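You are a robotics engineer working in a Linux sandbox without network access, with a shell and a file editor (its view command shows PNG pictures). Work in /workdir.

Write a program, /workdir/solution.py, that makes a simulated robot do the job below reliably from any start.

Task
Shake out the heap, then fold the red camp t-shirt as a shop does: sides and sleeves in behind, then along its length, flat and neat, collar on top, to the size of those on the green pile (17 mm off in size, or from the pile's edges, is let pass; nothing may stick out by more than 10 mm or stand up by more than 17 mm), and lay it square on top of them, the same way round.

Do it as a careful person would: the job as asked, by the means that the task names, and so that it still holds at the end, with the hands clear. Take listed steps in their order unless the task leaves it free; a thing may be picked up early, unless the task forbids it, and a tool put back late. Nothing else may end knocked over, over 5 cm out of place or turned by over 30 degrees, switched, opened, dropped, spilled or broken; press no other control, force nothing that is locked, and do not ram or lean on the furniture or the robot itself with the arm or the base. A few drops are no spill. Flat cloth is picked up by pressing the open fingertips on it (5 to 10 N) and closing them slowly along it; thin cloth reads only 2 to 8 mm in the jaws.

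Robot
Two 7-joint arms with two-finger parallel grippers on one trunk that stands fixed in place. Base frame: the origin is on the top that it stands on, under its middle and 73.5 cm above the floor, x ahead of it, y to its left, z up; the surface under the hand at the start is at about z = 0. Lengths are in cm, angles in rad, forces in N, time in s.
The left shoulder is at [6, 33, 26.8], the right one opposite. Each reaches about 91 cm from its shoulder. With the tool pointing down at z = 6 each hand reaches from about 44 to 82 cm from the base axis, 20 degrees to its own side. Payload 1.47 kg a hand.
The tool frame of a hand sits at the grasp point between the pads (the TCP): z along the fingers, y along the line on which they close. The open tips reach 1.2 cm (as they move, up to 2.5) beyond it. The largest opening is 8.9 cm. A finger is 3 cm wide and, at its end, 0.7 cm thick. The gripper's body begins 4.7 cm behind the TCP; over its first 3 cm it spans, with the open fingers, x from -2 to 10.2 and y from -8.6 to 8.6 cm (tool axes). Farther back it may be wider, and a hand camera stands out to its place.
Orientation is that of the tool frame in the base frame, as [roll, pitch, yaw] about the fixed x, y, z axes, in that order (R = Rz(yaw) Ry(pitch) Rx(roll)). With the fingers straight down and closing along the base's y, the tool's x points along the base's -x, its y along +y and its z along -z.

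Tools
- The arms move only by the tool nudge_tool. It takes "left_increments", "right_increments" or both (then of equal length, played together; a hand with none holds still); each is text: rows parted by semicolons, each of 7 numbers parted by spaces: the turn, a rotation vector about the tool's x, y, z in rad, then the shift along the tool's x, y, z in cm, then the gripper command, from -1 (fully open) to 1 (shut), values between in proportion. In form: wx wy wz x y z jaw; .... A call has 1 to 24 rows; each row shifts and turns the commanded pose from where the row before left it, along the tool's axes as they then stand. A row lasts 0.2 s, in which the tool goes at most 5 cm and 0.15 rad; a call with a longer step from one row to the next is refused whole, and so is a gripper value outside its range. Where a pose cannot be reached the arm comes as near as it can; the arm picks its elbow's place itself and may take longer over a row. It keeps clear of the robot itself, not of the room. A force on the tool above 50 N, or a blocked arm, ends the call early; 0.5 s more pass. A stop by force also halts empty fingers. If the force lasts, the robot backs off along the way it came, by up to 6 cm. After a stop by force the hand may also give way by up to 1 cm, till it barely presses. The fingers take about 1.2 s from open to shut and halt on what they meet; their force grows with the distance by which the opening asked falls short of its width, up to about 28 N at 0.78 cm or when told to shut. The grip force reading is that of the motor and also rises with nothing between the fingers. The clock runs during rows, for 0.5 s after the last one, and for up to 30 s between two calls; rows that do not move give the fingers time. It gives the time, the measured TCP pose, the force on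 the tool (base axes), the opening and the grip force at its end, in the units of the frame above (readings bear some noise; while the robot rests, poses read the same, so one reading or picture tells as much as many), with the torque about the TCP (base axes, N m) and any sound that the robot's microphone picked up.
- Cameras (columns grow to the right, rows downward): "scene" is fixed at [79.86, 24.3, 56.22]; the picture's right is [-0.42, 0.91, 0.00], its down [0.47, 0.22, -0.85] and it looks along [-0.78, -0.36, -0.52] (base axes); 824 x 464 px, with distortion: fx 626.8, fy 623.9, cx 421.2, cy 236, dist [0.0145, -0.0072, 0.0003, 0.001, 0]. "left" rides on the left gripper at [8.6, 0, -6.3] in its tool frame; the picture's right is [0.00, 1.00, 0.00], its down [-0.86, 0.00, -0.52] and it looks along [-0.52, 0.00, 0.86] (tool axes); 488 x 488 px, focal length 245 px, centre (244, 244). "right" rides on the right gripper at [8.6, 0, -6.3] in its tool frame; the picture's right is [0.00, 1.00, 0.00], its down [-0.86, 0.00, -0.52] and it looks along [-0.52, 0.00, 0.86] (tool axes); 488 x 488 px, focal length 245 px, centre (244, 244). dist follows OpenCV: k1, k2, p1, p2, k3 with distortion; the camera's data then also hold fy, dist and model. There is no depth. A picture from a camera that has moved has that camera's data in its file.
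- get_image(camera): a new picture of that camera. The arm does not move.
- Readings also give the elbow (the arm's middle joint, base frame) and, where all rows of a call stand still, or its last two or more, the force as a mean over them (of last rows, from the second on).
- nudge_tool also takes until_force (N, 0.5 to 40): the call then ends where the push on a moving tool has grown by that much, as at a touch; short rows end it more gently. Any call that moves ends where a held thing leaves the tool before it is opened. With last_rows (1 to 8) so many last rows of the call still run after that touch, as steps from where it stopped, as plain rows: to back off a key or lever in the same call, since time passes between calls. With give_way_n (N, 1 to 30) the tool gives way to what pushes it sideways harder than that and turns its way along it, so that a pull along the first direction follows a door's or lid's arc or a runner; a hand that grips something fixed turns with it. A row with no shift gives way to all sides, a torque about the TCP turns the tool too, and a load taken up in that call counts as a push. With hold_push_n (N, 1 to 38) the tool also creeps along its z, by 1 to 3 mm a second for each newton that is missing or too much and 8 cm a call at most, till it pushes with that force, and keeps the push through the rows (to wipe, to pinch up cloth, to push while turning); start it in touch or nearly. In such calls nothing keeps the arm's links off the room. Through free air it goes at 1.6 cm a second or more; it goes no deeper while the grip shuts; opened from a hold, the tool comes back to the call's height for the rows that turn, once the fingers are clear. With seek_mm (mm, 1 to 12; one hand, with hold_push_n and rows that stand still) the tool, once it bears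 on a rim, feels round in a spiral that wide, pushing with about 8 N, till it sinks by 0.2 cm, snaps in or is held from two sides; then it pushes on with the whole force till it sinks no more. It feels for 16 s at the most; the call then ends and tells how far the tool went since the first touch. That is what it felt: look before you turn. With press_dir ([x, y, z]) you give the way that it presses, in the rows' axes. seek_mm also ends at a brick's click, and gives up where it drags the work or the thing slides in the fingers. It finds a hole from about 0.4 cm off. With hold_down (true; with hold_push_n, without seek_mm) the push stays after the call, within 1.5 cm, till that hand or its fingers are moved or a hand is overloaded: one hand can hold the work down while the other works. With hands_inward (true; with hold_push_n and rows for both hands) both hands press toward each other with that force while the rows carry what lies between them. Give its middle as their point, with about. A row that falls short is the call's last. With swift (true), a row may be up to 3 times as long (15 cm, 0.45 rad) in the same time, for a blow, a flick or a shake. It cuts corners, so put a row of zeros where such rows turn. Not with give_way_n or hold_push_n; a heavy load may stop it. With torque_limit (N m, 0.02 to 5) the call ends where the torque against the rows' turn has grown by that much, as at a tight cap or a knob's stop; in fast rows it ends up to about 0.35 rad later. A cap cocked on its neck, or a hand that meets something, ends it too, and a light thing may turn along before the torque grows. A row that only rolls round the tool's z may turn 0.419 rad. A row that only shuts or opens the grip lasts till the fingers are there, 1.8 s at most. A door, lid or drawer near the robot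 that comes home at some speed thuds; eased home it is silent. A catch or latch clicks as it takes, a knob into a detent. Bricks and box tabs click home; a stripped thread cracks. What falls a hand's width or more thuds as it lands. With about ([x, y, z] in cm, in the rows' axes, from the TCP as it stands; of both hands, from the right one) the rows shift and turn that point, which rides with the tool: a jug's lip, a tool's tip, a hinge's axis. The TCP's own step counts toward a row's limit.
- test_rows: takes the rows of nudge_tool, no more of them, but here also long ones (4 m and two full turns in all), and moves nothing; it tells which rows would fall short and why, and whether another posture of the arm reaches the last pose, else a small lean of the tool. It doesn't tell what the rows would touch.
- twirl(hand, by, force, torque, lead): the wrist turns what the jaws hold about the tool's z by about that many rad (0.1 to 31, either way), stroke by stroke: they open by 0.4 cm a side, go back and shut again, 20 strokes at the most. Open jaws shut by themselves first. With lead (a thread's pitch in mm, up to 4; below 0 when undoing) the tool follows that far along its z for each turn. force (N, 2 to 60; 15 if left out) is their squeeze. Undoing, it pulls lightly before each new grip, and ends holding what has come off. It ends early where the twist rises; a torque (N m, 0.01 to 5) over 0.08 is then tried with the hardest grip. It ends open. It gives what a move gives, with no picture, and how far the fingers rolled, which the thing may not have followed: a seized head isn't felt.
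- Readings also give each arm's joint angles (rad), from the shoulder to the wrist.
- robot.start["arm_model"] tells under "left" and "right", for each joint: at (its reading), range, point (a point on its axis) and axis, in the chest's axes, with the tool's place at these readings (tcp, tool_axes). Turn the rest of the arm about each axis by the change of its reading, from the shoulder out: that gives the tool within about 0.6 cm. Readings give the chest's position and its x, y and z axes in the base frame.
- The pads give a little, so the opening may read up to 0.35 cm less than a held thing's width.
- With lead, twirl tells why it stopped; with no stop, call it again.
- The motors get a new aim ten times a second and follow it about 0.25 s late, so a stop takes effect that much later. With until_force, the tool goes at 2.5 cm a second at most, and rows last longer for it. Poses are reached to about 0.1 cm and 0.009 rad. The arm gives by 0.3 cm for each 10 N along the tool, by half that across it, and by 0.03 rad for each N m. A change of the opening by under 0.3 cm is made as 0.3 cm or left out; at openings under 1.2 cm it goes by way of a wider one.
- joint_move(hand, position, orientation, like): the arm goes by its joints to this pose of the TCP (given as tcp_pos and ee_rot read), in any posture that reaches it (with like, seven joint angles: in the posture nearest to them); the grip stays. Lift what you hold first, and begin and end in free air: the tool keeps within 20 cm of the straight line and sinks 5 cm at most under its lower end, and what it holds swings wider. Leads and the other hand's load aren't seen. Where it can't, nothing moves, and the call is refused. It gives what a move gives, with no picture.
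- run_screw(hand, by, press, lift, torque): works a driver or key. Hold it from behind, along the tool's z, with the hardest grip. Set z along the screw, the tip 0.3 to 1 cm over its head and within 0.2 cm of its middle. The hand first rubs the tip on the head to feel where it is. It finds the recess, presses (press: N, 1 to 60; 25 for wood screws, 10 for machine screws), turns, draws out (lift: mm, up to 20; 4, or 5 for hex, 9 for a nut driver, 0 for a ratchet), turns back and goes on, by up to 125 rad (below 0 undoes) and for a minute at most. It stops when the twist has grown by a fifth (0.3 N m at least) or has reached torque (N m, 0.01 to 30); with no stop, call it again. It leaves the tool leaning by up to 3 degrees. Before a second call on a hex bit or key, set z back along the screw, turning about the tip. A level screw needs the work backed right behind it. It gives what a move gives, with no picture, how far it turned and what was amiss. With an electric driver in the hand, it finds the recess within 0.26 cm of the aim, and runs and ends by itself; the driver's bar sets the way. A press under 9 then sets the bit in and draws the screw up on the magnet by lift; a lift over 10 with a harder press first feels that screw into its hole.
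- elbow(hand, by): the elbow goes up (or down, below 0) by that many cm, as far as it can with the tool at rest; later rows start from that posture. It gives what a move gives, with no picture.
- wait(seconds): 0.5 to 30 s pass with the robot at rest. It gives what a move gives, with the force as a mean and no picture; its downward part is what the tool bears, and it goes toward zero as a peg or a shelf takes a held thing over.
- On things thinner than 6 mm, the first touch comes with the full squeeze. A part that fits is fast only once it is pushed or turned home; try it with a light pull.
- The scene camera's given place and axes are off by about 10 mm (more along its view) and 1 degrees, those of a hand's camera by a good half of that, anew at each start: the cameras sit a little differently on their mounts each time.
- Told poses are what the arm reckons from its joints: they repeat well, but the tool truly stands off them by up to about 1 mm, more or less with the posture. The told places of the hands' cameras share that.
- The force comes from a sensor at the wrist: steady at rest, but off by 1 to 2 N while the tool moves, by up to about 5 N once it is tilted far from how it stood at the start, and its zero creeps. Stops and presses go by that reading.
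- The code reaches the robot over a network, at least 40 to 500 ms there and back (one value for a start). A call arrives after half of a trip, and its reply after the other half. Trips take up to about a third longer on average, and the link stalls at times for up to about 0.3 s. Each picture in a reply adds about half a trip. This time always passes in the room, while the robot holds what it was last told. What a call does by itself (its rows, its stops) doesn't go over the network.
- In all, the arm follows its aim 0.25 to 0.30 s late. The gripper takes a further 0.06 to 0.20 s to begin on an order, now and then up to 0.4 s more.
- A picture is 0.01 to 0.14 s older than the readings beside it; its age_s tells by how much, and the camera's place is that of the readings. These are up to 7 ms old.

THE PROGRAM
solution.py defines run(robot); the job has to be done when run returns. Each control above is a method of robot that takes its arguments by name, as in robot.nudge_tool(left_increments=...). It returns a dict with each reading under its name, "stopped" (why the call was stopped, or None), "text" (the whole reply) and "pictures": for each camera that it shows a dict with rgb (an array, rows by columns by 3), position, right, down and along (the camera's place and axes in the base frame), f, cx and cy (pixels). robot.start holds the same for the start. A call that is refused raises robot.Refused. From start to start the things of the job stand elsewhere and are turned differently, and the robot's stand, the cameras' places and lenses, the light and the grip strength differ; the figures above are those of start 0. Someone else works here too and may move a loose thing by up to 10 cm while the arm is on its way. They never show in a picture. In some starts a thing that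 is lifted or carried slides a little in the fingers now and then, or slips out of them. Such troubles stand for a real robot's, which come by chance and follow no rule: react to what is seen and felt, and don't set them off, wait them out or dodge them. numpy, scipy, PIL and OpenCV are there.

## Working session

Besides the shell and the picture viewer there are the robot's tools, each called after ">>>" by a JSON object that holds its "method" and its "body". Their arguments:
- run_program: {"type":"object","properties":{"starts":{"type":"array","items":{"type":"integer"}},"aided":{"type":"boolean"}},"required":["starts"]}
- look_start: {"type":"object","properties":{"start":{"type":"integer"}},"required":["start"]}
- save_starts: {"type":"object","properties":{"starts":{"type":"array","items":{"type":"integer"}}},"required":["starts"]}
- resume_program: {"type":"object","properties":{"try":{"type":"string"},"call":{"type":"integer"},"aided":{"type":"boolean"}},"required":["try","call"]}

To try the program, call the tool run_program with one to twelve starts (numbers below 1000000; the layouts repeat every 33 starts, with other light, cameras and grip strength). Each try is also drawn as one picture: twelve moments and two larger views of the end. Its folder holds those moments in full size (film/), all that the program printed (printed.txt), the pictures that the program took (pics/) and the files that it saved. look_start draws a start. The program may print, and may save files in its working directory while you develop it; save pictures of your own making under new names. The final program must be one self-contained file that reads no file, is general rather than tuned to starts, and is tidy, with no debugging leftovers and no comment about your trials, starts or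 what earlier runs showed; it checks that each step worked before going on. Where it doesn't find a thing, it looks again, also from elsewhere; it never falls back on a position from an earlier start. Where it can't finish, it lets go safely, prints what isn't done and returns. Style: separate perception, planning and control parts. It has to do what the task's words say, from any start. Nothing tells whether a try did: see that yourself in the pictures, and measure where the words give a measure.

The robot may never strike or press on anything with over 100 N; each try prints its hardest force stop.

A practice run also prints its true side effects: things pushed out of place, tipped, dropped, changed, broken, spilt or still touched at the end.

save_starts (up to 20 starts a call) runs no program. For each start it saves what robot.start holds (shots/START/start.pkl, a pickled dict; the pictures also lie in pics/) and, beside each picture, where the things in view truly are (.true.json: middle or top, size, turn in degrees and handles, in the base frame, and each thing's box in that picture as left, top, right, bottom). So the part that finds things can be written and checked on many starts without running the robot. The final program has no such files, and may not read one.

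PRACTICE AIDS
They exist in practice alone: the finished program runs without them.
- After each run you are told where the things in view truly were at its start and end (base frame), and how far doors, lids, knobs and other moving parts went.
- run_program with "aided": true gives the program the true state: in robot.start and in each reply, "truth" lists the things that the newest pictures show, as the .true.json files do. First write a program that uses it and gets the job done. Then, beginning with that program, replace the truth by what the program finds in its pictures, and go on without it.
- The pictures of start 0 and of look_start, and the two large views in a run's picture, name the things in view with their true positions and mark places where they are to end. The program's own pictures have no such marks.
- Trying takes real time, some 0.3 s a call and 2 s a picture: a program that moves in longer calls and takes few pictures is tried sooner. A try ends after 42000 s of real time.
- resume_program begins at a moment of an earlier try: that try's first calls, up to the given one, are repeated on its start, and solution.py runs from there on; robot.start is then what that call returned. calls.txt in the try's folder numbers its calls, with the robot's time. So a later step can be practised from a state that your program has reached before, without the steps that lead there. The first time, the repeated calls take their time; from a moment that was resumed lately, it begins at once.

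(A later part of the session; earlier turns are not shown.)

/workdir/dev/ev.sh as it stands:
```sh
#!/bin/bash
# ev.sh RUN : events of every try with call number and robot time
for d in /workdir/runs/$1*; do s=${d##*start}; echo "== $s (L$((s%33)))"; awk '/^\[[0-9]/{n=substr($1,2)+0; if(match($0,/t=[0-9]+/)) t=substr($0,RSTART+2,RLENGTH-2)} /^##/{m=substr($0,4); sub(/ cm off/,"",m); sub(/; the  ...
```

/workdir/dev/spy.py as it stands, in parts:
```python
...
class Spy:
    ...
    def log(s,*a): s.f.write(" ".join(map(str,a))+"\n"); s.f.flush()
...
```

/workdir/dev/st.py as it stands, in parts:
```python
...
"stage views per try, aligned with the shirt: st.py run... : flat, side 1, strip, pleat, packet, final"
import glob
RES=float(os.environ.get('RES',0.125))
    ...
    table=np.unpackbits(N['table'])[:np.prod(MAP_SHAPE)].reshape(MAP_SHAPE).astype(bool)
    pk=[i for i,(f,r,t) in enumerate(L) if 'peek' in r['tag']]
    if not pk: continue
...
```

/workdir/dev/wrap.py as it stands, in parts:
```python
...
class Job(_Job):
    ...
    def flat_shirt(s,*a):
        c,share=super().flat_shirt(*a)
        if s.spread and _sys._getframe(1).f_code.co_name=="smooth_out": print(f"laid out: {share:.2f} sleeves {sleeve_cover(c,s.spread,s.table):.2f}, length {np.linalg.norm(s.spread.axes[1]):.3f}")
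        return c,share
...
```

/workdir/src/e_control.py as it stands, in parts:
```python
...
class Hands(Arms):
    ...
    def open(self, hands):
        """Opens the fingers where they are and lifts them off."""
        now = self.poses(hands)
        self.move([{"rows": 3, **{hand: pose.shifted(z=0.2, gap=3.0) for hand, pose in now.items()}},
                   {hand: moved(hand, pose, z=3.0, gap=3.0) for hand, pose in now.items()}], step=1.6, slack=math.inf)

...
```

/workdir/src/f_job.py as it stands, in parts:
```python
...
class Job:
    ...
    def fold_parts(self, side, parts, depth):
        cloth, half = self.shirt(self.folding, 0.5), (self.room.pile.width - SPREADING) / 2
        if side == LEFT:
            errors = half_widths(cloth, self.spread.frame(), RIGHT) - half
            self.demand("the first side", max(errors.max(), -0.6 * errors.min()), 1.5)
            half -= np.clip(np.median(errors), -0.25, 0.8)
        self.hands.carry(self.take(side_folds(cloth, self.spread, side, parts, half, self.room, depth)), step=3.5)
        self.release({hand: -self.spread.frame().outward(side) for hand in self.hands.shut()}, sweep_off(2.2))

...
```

```bash
cd /workdir && dev/ev.sh 041 | sed 's/laid out: //g; s/the first side/1st/g; s/sleeves/sl/g; s/length/l/g; s/the //g'; cd dev; python3 pk.py 041
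```

```text
== 132 (L0)
1.00 sl 0.55, l 1.042; 0.98 sl 0.90, l 1.030; 1st: 0.6; width: 0.5; an edge: 0.3; size: 2.4; an edge: 0.3; size: 1.3; place: 1.6; DONE 436; !! #266 t436 once more
1.00 sl 0.59, l 1.033; 1.00 sl 1.00, l 1.022; 1st: 0.3; width: 0.6; an edge: 0.4; size: 2.0; an edge: 0.4; size: 0.9; place: 1.0; DONE 911; The red shirt lies folded on green pile.; 
== 136 (L4)
1.00 sl 0.55, l 1.031; 0.99 sl 0.61, l 1.011; 1st: 0.5; width: 0.2; an edge: 2.4; size: 2.8; !! #237 t461 arms do not reach
1.00 sl 0.57, l 1.038; 1.00 sl 0.58, l 1.009; 1st: 0.4; width: 0.2; an edge: 0.4; size: 2.2; an edge: 0.5; size: 1.5; place: 0.9; DONE 1175; The red shirt lies folded on green pile.; 
== 137 (L5)
1.00 sl 0.45, l 1.037; 1.00 sl 0.83, l 0.983; 1st: 0.6; width: 0.1; an edge: 0.5; size: 1.2; an edge: 0.4; size: 1.0; place: 1.1; DONE 622; !! #319 t621 once more
1.00 sl 0.51, l 1.035; 1.00 sl 0.60, l 1.017; 1st: 0.2; width: 0.3; an edge: 0.5; size: 1.1; an edge: 0.5; size: 0.5; place: 0.8; DONE 1147; The red shirt lies folded on green pile.; 
== 141 (L9)
1.00 sl 0.47, l 1.040; 1.00 sl 0.99, l 1.024; 1st: 0.5; width: 0.7; an edge: 0.2; size: 1.4; an edge: 0.3; size: 0.8; place: 0.5; DONE 582; !! #311 t582 once more
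1.00 sl 0.17, l 1.039; 1.00 sl 0.49, l 1.018; 1.00 sl 0.57, l 1.005; 1st: 0.7; width: 0.7; an edge: 0.3; size: 1.9; an edge: 0.2; size: 0.8; place: 0.9; DONE 1002; The red shirt lies folded on green pile.; 
== 144 (L12)
!! #199 t423 shirt does not come open
1.00 sl 0.62, l 1.048; 1.00 sl 0.72, l 1.027; 1st: 0.6; width: 0.5; an edge: 0.6; size: 2.4; an edge: 0.7; size: 1.8; place: 2.4; DONE 957; The red shirt lies folded on green pile.; 
== 148 (L16)
0.99 sl 0.88, l 1.034; 1st: 0.4; width: 0.3; an edge: 0.4; size: 2.2; an edge: 0.6; size: 1.3; place: 2.1; DONE 432; !! #249 t432 once more
1.00 sl 0.56, l 1.036; 1.00 sl 1.00, l 1.021; 1st: 0.5; width: 0.2; an edge: 0.3; size: 2.0; an edge: 0.4; size: 1.0; place: 0.9; DONE 902; The red shirt lies folded on green pile.; 
== 150 (L18)
1.00 sl 0.56, l 1.045; 1.00 sl 0.64, l 1.021; 1st: 0.4; width: 0.1; an edge: 1.1; size: 1.4; an edge: 0.9; size: 1.0; place: 1.2; DONE 481; !! #281 t480 once more
!! #464 t861 shirt does not come open
CAP; 
== 156 (L24)
1.00 sl 0.20, l 1.041; 0.99 sl 0.44, l 1.034; 0.98 sl 0.60, l 0.983; 1st: 0.6; width: 0.3; an edge: 0.6; size: 1.4; an edge: 0.2; size: 1.5; place: 0.8; DONE 543; !! #281 t543 once more
1.00 sl 0.22, l 1.031; 1.00 sl 0.62, l 1.023; 1.00 sl 0.67, l 0.984; 1st: 0.5; width: 0.7; an edge: 0.6; size: 1.2; an edge: 0.3; size: 0.6; place: 1.3; DONE 981; The red shirt lies folded on green pile.; 
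== 157 (L25)
1.00 sl 0.60, l 1.029; 1.00 sl 0.75, l 1.005; 1st: 0.5; width: 0.6; an edge: 0.7; size: 3.8; an edge: 1.0; size: 2.7; place: 2.0; DONE 637; !! #342 t636 once more
1.00 sl 0.56, l 1.036; 1.00 sl 0.64, l 1.036; 1st: 0.5; width: 0.3; an edge: 0.4; size: 3.0; an edge: 1.8; size: 3.5; place: 2.5; DONE 1175; The red shirt lies folded on green pile.; 
== 160 (L28)
1.00 sl 0.76, l 1.033; 1.00 sl 0.99, l 1.017; 1st: 0.2; width: 0.7; an edge: 0.4; size: 1.3; an edge: 0.3; size: 0.4; place: 0.8; DONE 583; !! #320 t583 once more
!! #450 t859 stopped in row 1 (left hand): arm was blocked (arm near robot's body)
CAP; 
== 162 (L30)
1.00 sl 0.97, l 1.031; 1st: 0.4; width: 0.8; an edge: 0.2; size: 1.8; an edge: 0.4; size: 0.7; place: 0.6; DONE 726; !! #376 t725 once more
!! #566 t1136 shirt does not come open
CAP; 
== 163 (L31)
!! #195 t400 shirt does not come open
1.00 sl 0.49, l 1.039; 1.00 sl 0.57, l 1.008; 1st: 1.3; width: 0.5; an edge: 0.9; size: 2.8; an edge: 0.5; size: 1.6; place: 1.6; DONE 835; The red shirt lies folded on green pile.; 
041_132 196 table 18.6x20.8 jut 0.3 z4.1 H( -2.3,18.1)  h(  2.7,18.6)  S( -1.6, 8.6)  s(  5.1,12.3)
041_132 214 pile  18.5x20.4 jut 0.4 z9.3 H( -2.6,16.6)  h(  1.8,17.5)  S( -0.9, 4.9)  s(  4.4,11.5)
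041_132 476 table 18.2x21.1 jut 0.4 z3.8 H( -2.0,18.3)  h(  3.0,18.6)  S( -3.1,11.5)  s(  5.2,13.8)
041_132 494 pile  18.1x21.0 jut 0.2 z8.8 H( -1.6,17.5)  h(  3.2,18.2)  S( -3.0,10.9)  s(  5.1,13.8)
041_136 219 table 21.4x22.9 jut 2.4 z5.5 H( -3.7,17.8)  h(  2.5,16.7)  S( 11.1,12.0)  s( -6.0, 8.7)
041_136 524 table 20.2x20.9 jut 0.4 z4.4 H( -2.5,18.1)  h(  4.3,18.4)  S( -0.9,13.1)  s(  0.0, 9.0)
041_136 542 pile  19.9x21.4 jut 0.4 z8.9 H( -1.7,18.2)  h(  4.3,17.9)  S( -0.7,12.5)  s(  0.6, 8.7)
041_137 249 table 19.6x21.9 jut 0.4 z4.2 H( -0.6,17.5)  h(  5.0,15.3)  S( -1.8,13.3)  s(  2.1,11.6)
041_137 267 pile  19.6x21.2 jut 0.3 z9.4 H( -0.7,16.9)  h(  5.3,14.8)  S( -1.6,12.5)  s(  2.4,10.9)
041_137 524 table 19.3x22.0 jut 0.5 z3.6 H( -2.0,16.9)  h(  3.8,17.9)  S(  0.4,11.3)  s(  3.0,10.1)
041_137 542 pile  19.3x21.7 jut 0.9 z8.9 H( -2.1,16.6)  h(  3.3,17.6)  S(  0.3,10.9)  s(  2.8,10.1)
041_141 241 table 18.5x21.8 jut 0.2 z3.2 H( -2.3,19.1)  h(  4.1,18.6)  S(  0.2,12.6)  s(  5.0,12.6)
041_141 259 pile  18.8x21.2 jut 0.2 z9.0 H( -2.4,18.6)  h(  4.2,17.9)  S(  0.2,11.8)  s(  4.9,12.0)
041_141 478 table 17.6x21.3 jut 0.3 z3.7 H( -1.3,18.6)  h(  3.5,18.1)  S(  3.3,12.0)  s( -4.7,12.5)
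041_141 496 pile  17.9x21.2 jut 0.3 z8.9 H( -2.1,18.2)  h(  3.6,17.6)  S(  2.9,11.5)  s( -4.9,11.8)
041_144 416 table 21.2x22.8 jut 0.6 z4.9 H( -0.7,18.3)  h(  5.1,16.9)  S(  0.9,13.1)  s( -5.4,10.6)
041_144 436 pile  20.5x22.9 jut 1.2 z10.0 H(  0.5,11.8)  h(  5.7,16.6)  S(  2.2,10.1)  s( -5.1, 8.8)
041_148 179 table 19.1x20.9 jut 0.4 z4.4 H( -2.2,17.3)  h(  3.8,19.0)  S(  1.5, 7.9)  s(  3.1,12.9)
041_148 197 pile  19.9x20.7 jut 0.7 z9.0 H( -2.7,16.8)  h(  3.5,18.4)  S(  1.9, 7.5)  s(  3.1,12.7)
041_148 447 table 18.4x21.0 jut 0.3 z4.0 H( -2.7,18.3)  h(  3.1,18.8)  S(  5.8,12.3)  s(  4.4,13.3)
041_148 465 pile  18.3x20.5 jut 0.6 z9.1 H( -2.9,17.6)  h(  3.3,17.6)  S(  5.5,10.6)  s(  4.1,12.5)
041_150 209 table 20.1x23.1 jut 1.1 z3.3 H( -5.5,16.4)  h(  2.1,17.1)  S(  6.9,14.4)  s( -5.3,10.0)
041_150 227 pile  19.5x22.3 jut 0.5 z8.6 H( -5.2,15.9)  h(  1.3,17.1)  S(  6.0,14.8)  s( -5.5, 9.6)
041_156 211 table 20.1x21.8 jut 0.6 z5.1 H( -0.6,17.3)  h(  4.9,16.9)  S(  2.8,11.0)  s( -1.3, 8.8)
041_156 229 pile  20.3x21.8 jut 0.3 z9.5 H( -0.5,17.4)  h(  6.3,16.8)  S(  3.4,10.4)  s( -0.9, 8.4)
041_156 449 table 18.2x22.0 jut 0.6 z4.0 H( -2.5,18.6)  h(  3.4,17.5)  S(  1.3,13.8)  s( -6.0, 9.7)
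041_156 467 pile  18.0x21.7 jut 0.4 z8.8 H( -3.6,18.9)  h(  3.5,17.0)  S(  1.6,13.3)  s( -6.3,10.0)
041_157 268 table 22.4x22.3 jut 0.7 z5.0 H( -1.1,17.4)  h(  3.7,17.4)  S( 11.8, 3.5)  s( -1.6,11.1)
041_157 288 pile  21.3x21.7 jut 1.3 z9.4 H( -4.7, 3.5)  h(  4.6,17.1)  S( 11.0, 6.5)  s( -5.3, 9.6)
041_157 560 table 21.2x20.1 jut 0.4 z5.0 H( -4.0,16.4)  h(  0.5,17.1)  S( 10.1, 3.1)  s(-10.5,10.9)
041_157 580 pile  22.0x23.4 jut 2.0 z10.5 H( -5.0,17.1)  h( -8.7,-0.1)  S( 11.4, 9.2)  s( -9.2,13.8)
041_160 250 table 18.3x21.9 jut 0.4 z4.0 H( -2.8,18.8)  h(  2.4,17.4)  S( -0.5,14.2)  s(  4.8,11.6)
041_160 268 pile  18.5x21.8 jut 0.3 z9.1 H( -2.8,18.1)  h(  2.0,16.5)  S( -0.5,13.2)  s(  4.4,10.9)
041_162 305 table 18.1x21.5 jut 0.2 z3.2 H( -2.2,17.0)  h(  3.5,17.5)  S( -4.2,12.3)  s(  4.7,13.1)
041_163 382 table 18.7x20.2 jut 0.9 z4.3 H( -3.0,17.9)  h(  4.9,16.9)  S(  7.5,10.9)  s(  1.0, 9.8)
041_163 400 pile  18.9x20.6 jut 0.6 z9.2 H( -4.8,18.4)  h(  4.1,17.2)  S(  7.4,11.6)  s(  1.3, 8.9)
```

```bash
cd /workdir && python3 - <<'EOF'
import re
s=open('dev/st.py').read()
a=s.index("    pk=[i for")
body=s[a:s.index("W=max(")]
new='''    log=open(d+'/log.txt').read(); cuts=[0]+[int(m) for m in re.findall(r'\\[(\\d+)\\][^\\n]*\\n(?:(?:##|\\[-\\])[^\\n]*\\n)*## Starting again',log)]+[99999]; L0=L
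    for lo,hi in zip(cuts,cuts[1:]):
        L=[x for x in L0 if lo<x[1]['n']<=hi]
'''+''.join('    '+l+'\n' for l in body.rstrip('\n').split('\n'))
s=s.replace(body,new).replace('import glob','import glob,re')
open('dev/st.py','w').write(s)
EOF
python3 dev/st.py 041_136 041_144 041_157
```

```text
(no output)
```

View /workdir/dev/m.png

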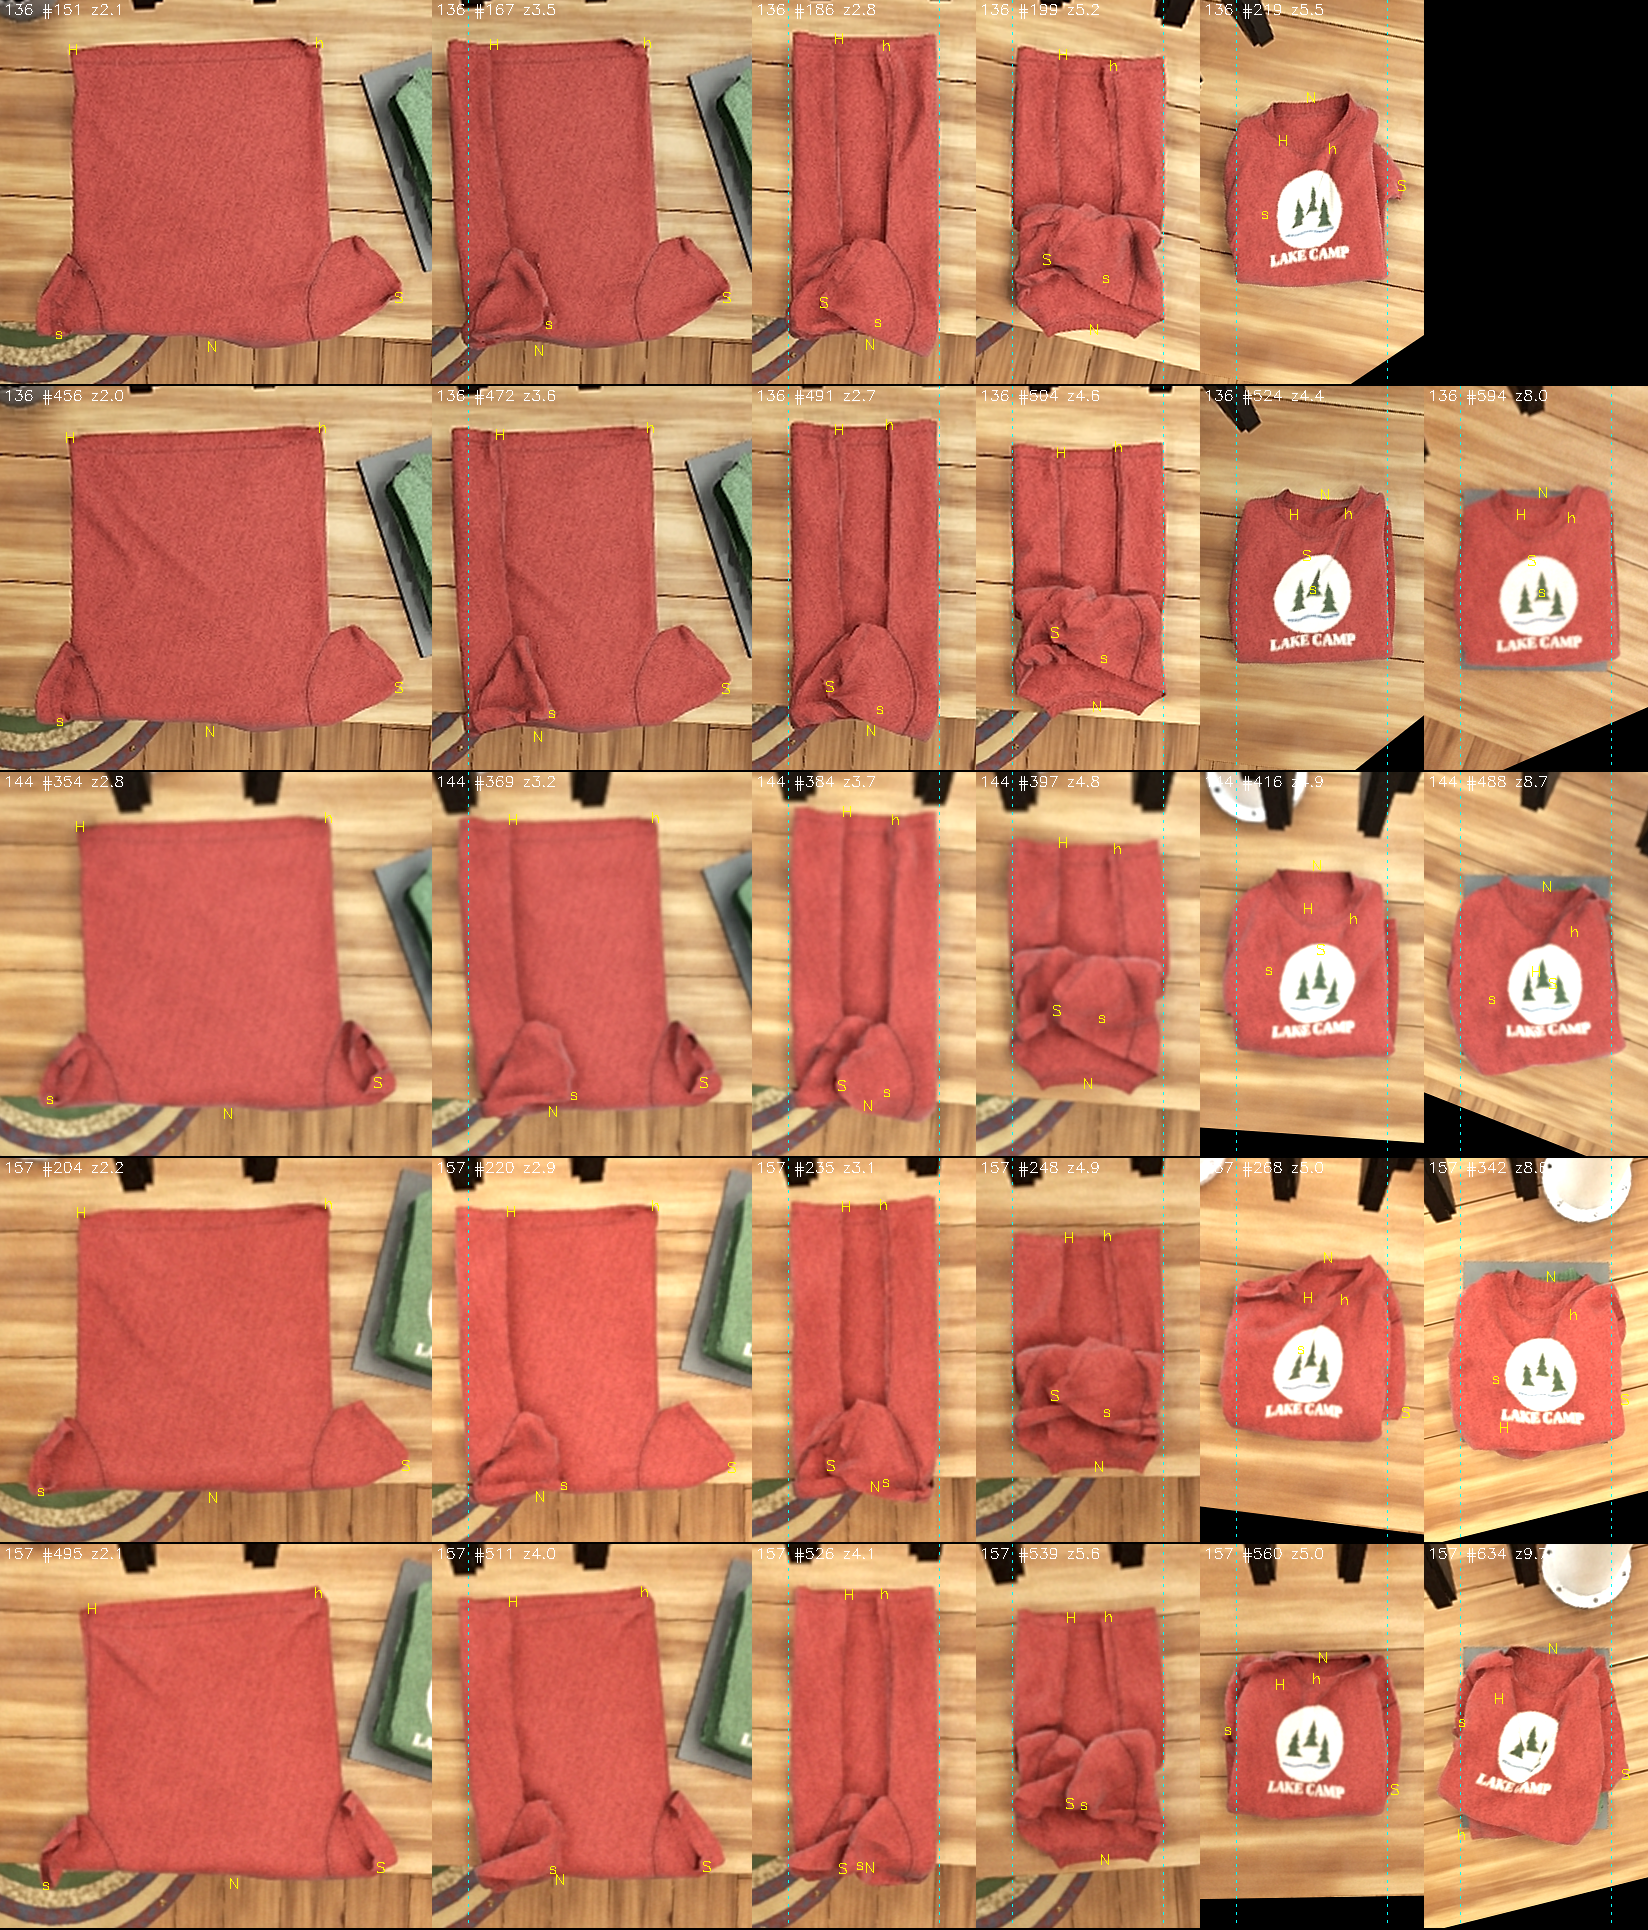

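```bash
cd /workdir/dev && python3 lf.py 041_136 041_144 041_157 041_150 | cut -c1-170 | grep fold_
```

```text
136 [206] fold_length/carry t=428.6 real=3709 | l [26.8,15.8,3.8] F[1.0,-0.4,1.0] g0.46 e56 j0.0,1.3 | r [19.4,2.4,3.8] F[0.8,-0.2,5.3] g0.46 e53 j1.9,0.5 
136 [511] fold_length/carry t=1052.8 real=9155 | l [27.2,15.1,3.9] F[0.6,-1.6,1.9] g0.61 e56 j-0.1,1.0 | r [17.8,3.3,3.8] F[0.9,0.6,0.8] g0.34 e52 j1.9,0.5 
144 [405] fold_length/carry t=839.2 real=8426 | l [21.5,-17.1,3.5] F[1.2,-0.3,3.0] g0.48 e51 j-0.3,3.1 | r [24.4,-31.6,4.0] F[1.1,0.8,2.9] g0.4 e52 j-0.7,1.9 
150 [197] fold_length/carry t=365.6 real=3561 | l [21.8,2.7,3.7] F[0.2,-0.7,0.9] g0.36 e56 j0.3,3.0 | r [18.6,-12.3,3.9] F[1.5,0.5,2.8] g0.49 e55 j0.6,2.7 
157 [255] fold_length/carry t=510.5 real=5118 | l [20.9,-5.9,3.6] F[0.8,-0.6,0.3] g0.4 e53 j-1.0,3.1 | r [23.9,-19.8,3.8] F[1.0,0.0,1.2] g0.4 e55 j0.4,2.4 
157 [546] fold_length/carry t=1045.4 real=9349 | l [22.0,-2.6,3.6] F[0.7,-1.3,0.4] g0.32 e52 j-1.3,2.5 | r [22.8,-17.2,3.8] F[1.3,0.7,3.3] g0.36 e55 j0.5,2.7 
```

View /workdir/dev/m.png

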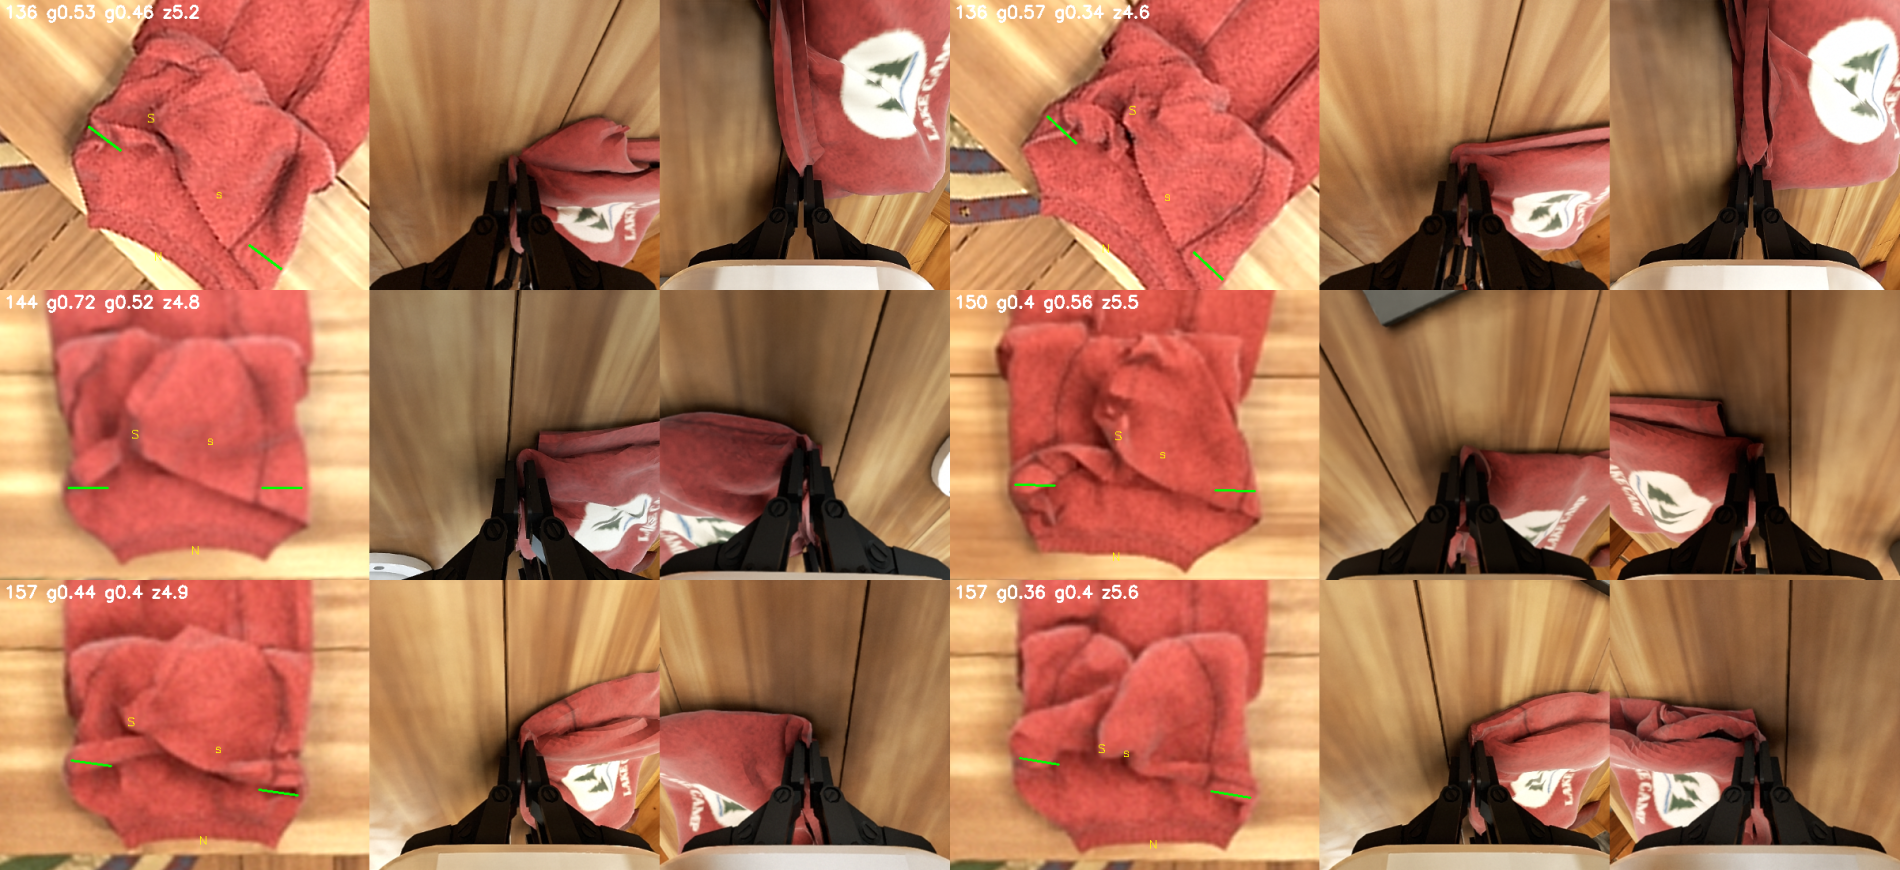

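```bash
cd /workdir && cat dev/sites.py; python3 dev/sites.py 4 12 18 25 30 31 20 21 2
```

```text
import sys,time; sys.path.insert(0,'/workdir/dev')
from sh import *
exec("".join(open(f'/workdir/src/{n}.py').read() for n in ('d0_pose','d1_sites')))
L=pickle.load(open('/workdir/dev/layouts.pkl','rb')); ims=[]
for n in map(int,sys.argv[1:]):
    l=L[n]; T=np.unpackbits(l['table']).reshape(MAP_SHAPE)>0; B=Box(l["pile"][0],-l["pile"][1],*l["pile"][2:]); t=time.time(); R=Room(T,B); a,f=R.airing_site(),R.folding_site()
    print(n,a.centre,round(math.degrees(heading(a.ahead))),f.centre,round(math.degrees(heading(f.ahead))),round(time.time()-t,1))
    im=np.zeros(MAP_SHAPE+(3,),np.uint8); im[T]=(90,140,180); im[R.to_pile<0]=(60,160,60); im[R.to_robot<0]=255
    for F,pts,c in ((a,mirrored([[26,-1],[18,31]]),(255,0,0)),(f,OUTLINE-[0,2],(0,0,255))):
        cv2.polylines(im,[to_cell(np.array([F.at(*p) for p in pts])).round().astype(np.int32)],True,c,3)
    cv2.putText(im,str(n),(600,430),0,1.8,(0,255,255),3); ims.append(im)
mont(ims,4,470,'/workdir/dev/m.png')
4 [13.  6.] -28 [23.  9.] -40 0.7
12 [ 15. -32.] 0 [ 21. -24.] 4 0.7
18 [ 14. -29.] 0 [18. -7.] 0 0.7
25 [ 15. -29.] 0 [ 22. -11.] 0 0.7
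30 [ 17. -27.] 0 [16.  0.] -16 0.7
31 [14. -7.] 24 [20. -2.] -44 0.7
20 [ 17. -27.] 0 [17. -2.] -4 0.7
21 [ 16. -28.] 0 [18. -2.] -8 0.7
2 [ 17. -21.] 8 [16. -1.] 0 0.7
```

View /workdir/dev/m.png

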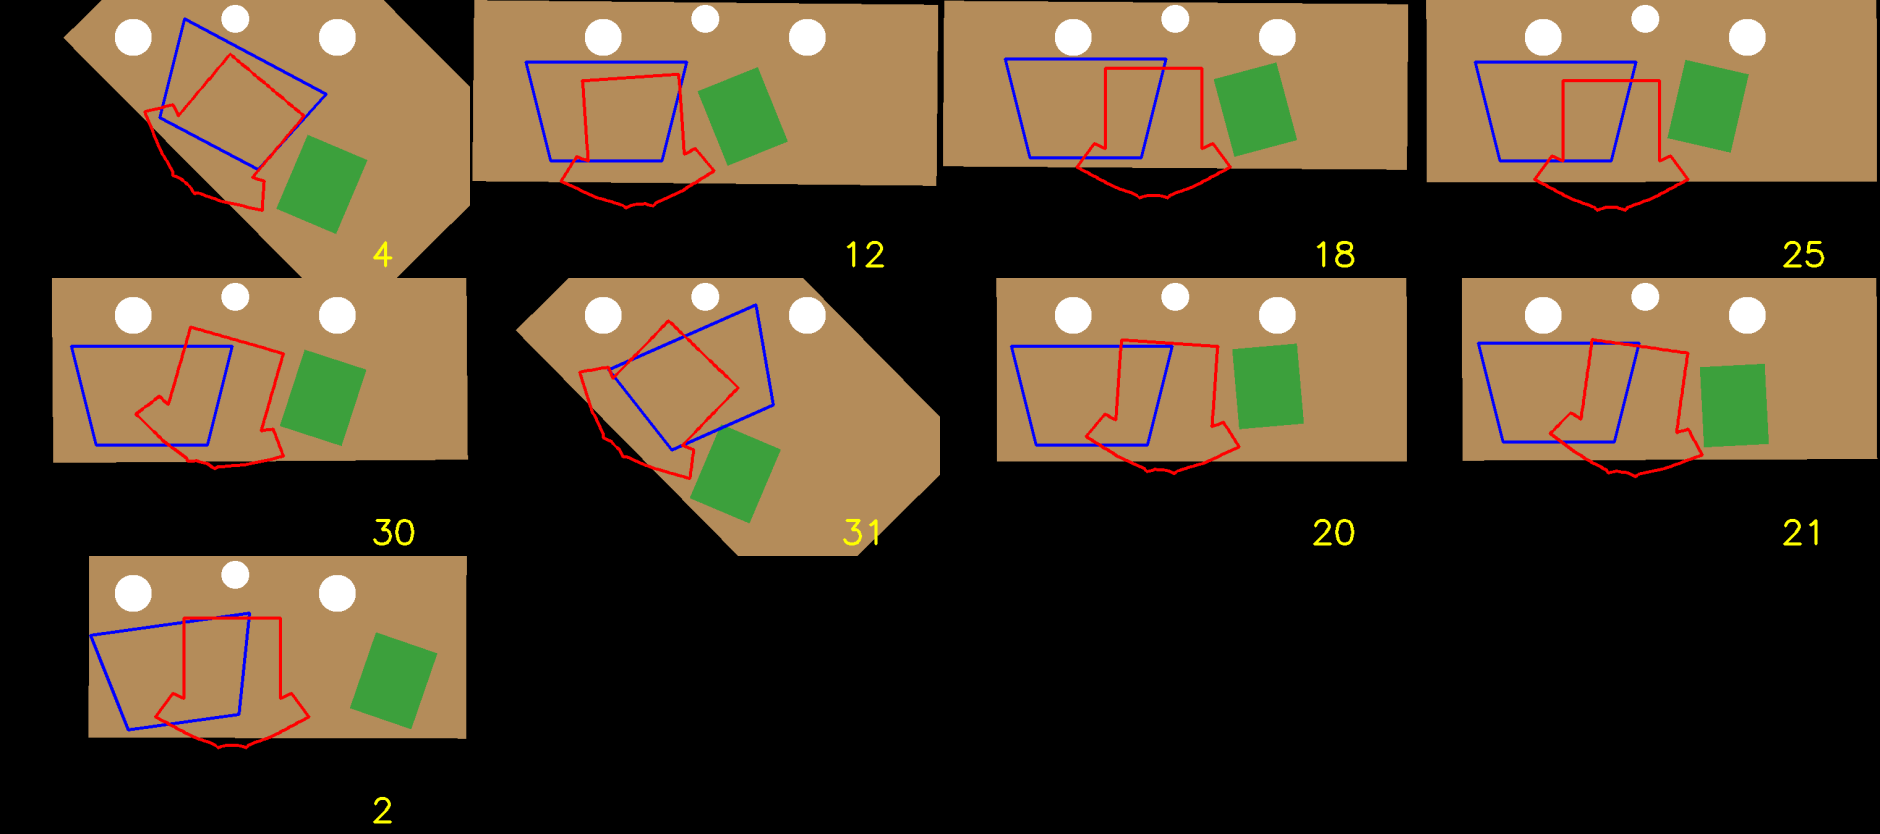

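```bash
cd /workdir && python3 dev/sv.py 7 041_144:25:200 041_150:285:470
```

```text
(no output)
```

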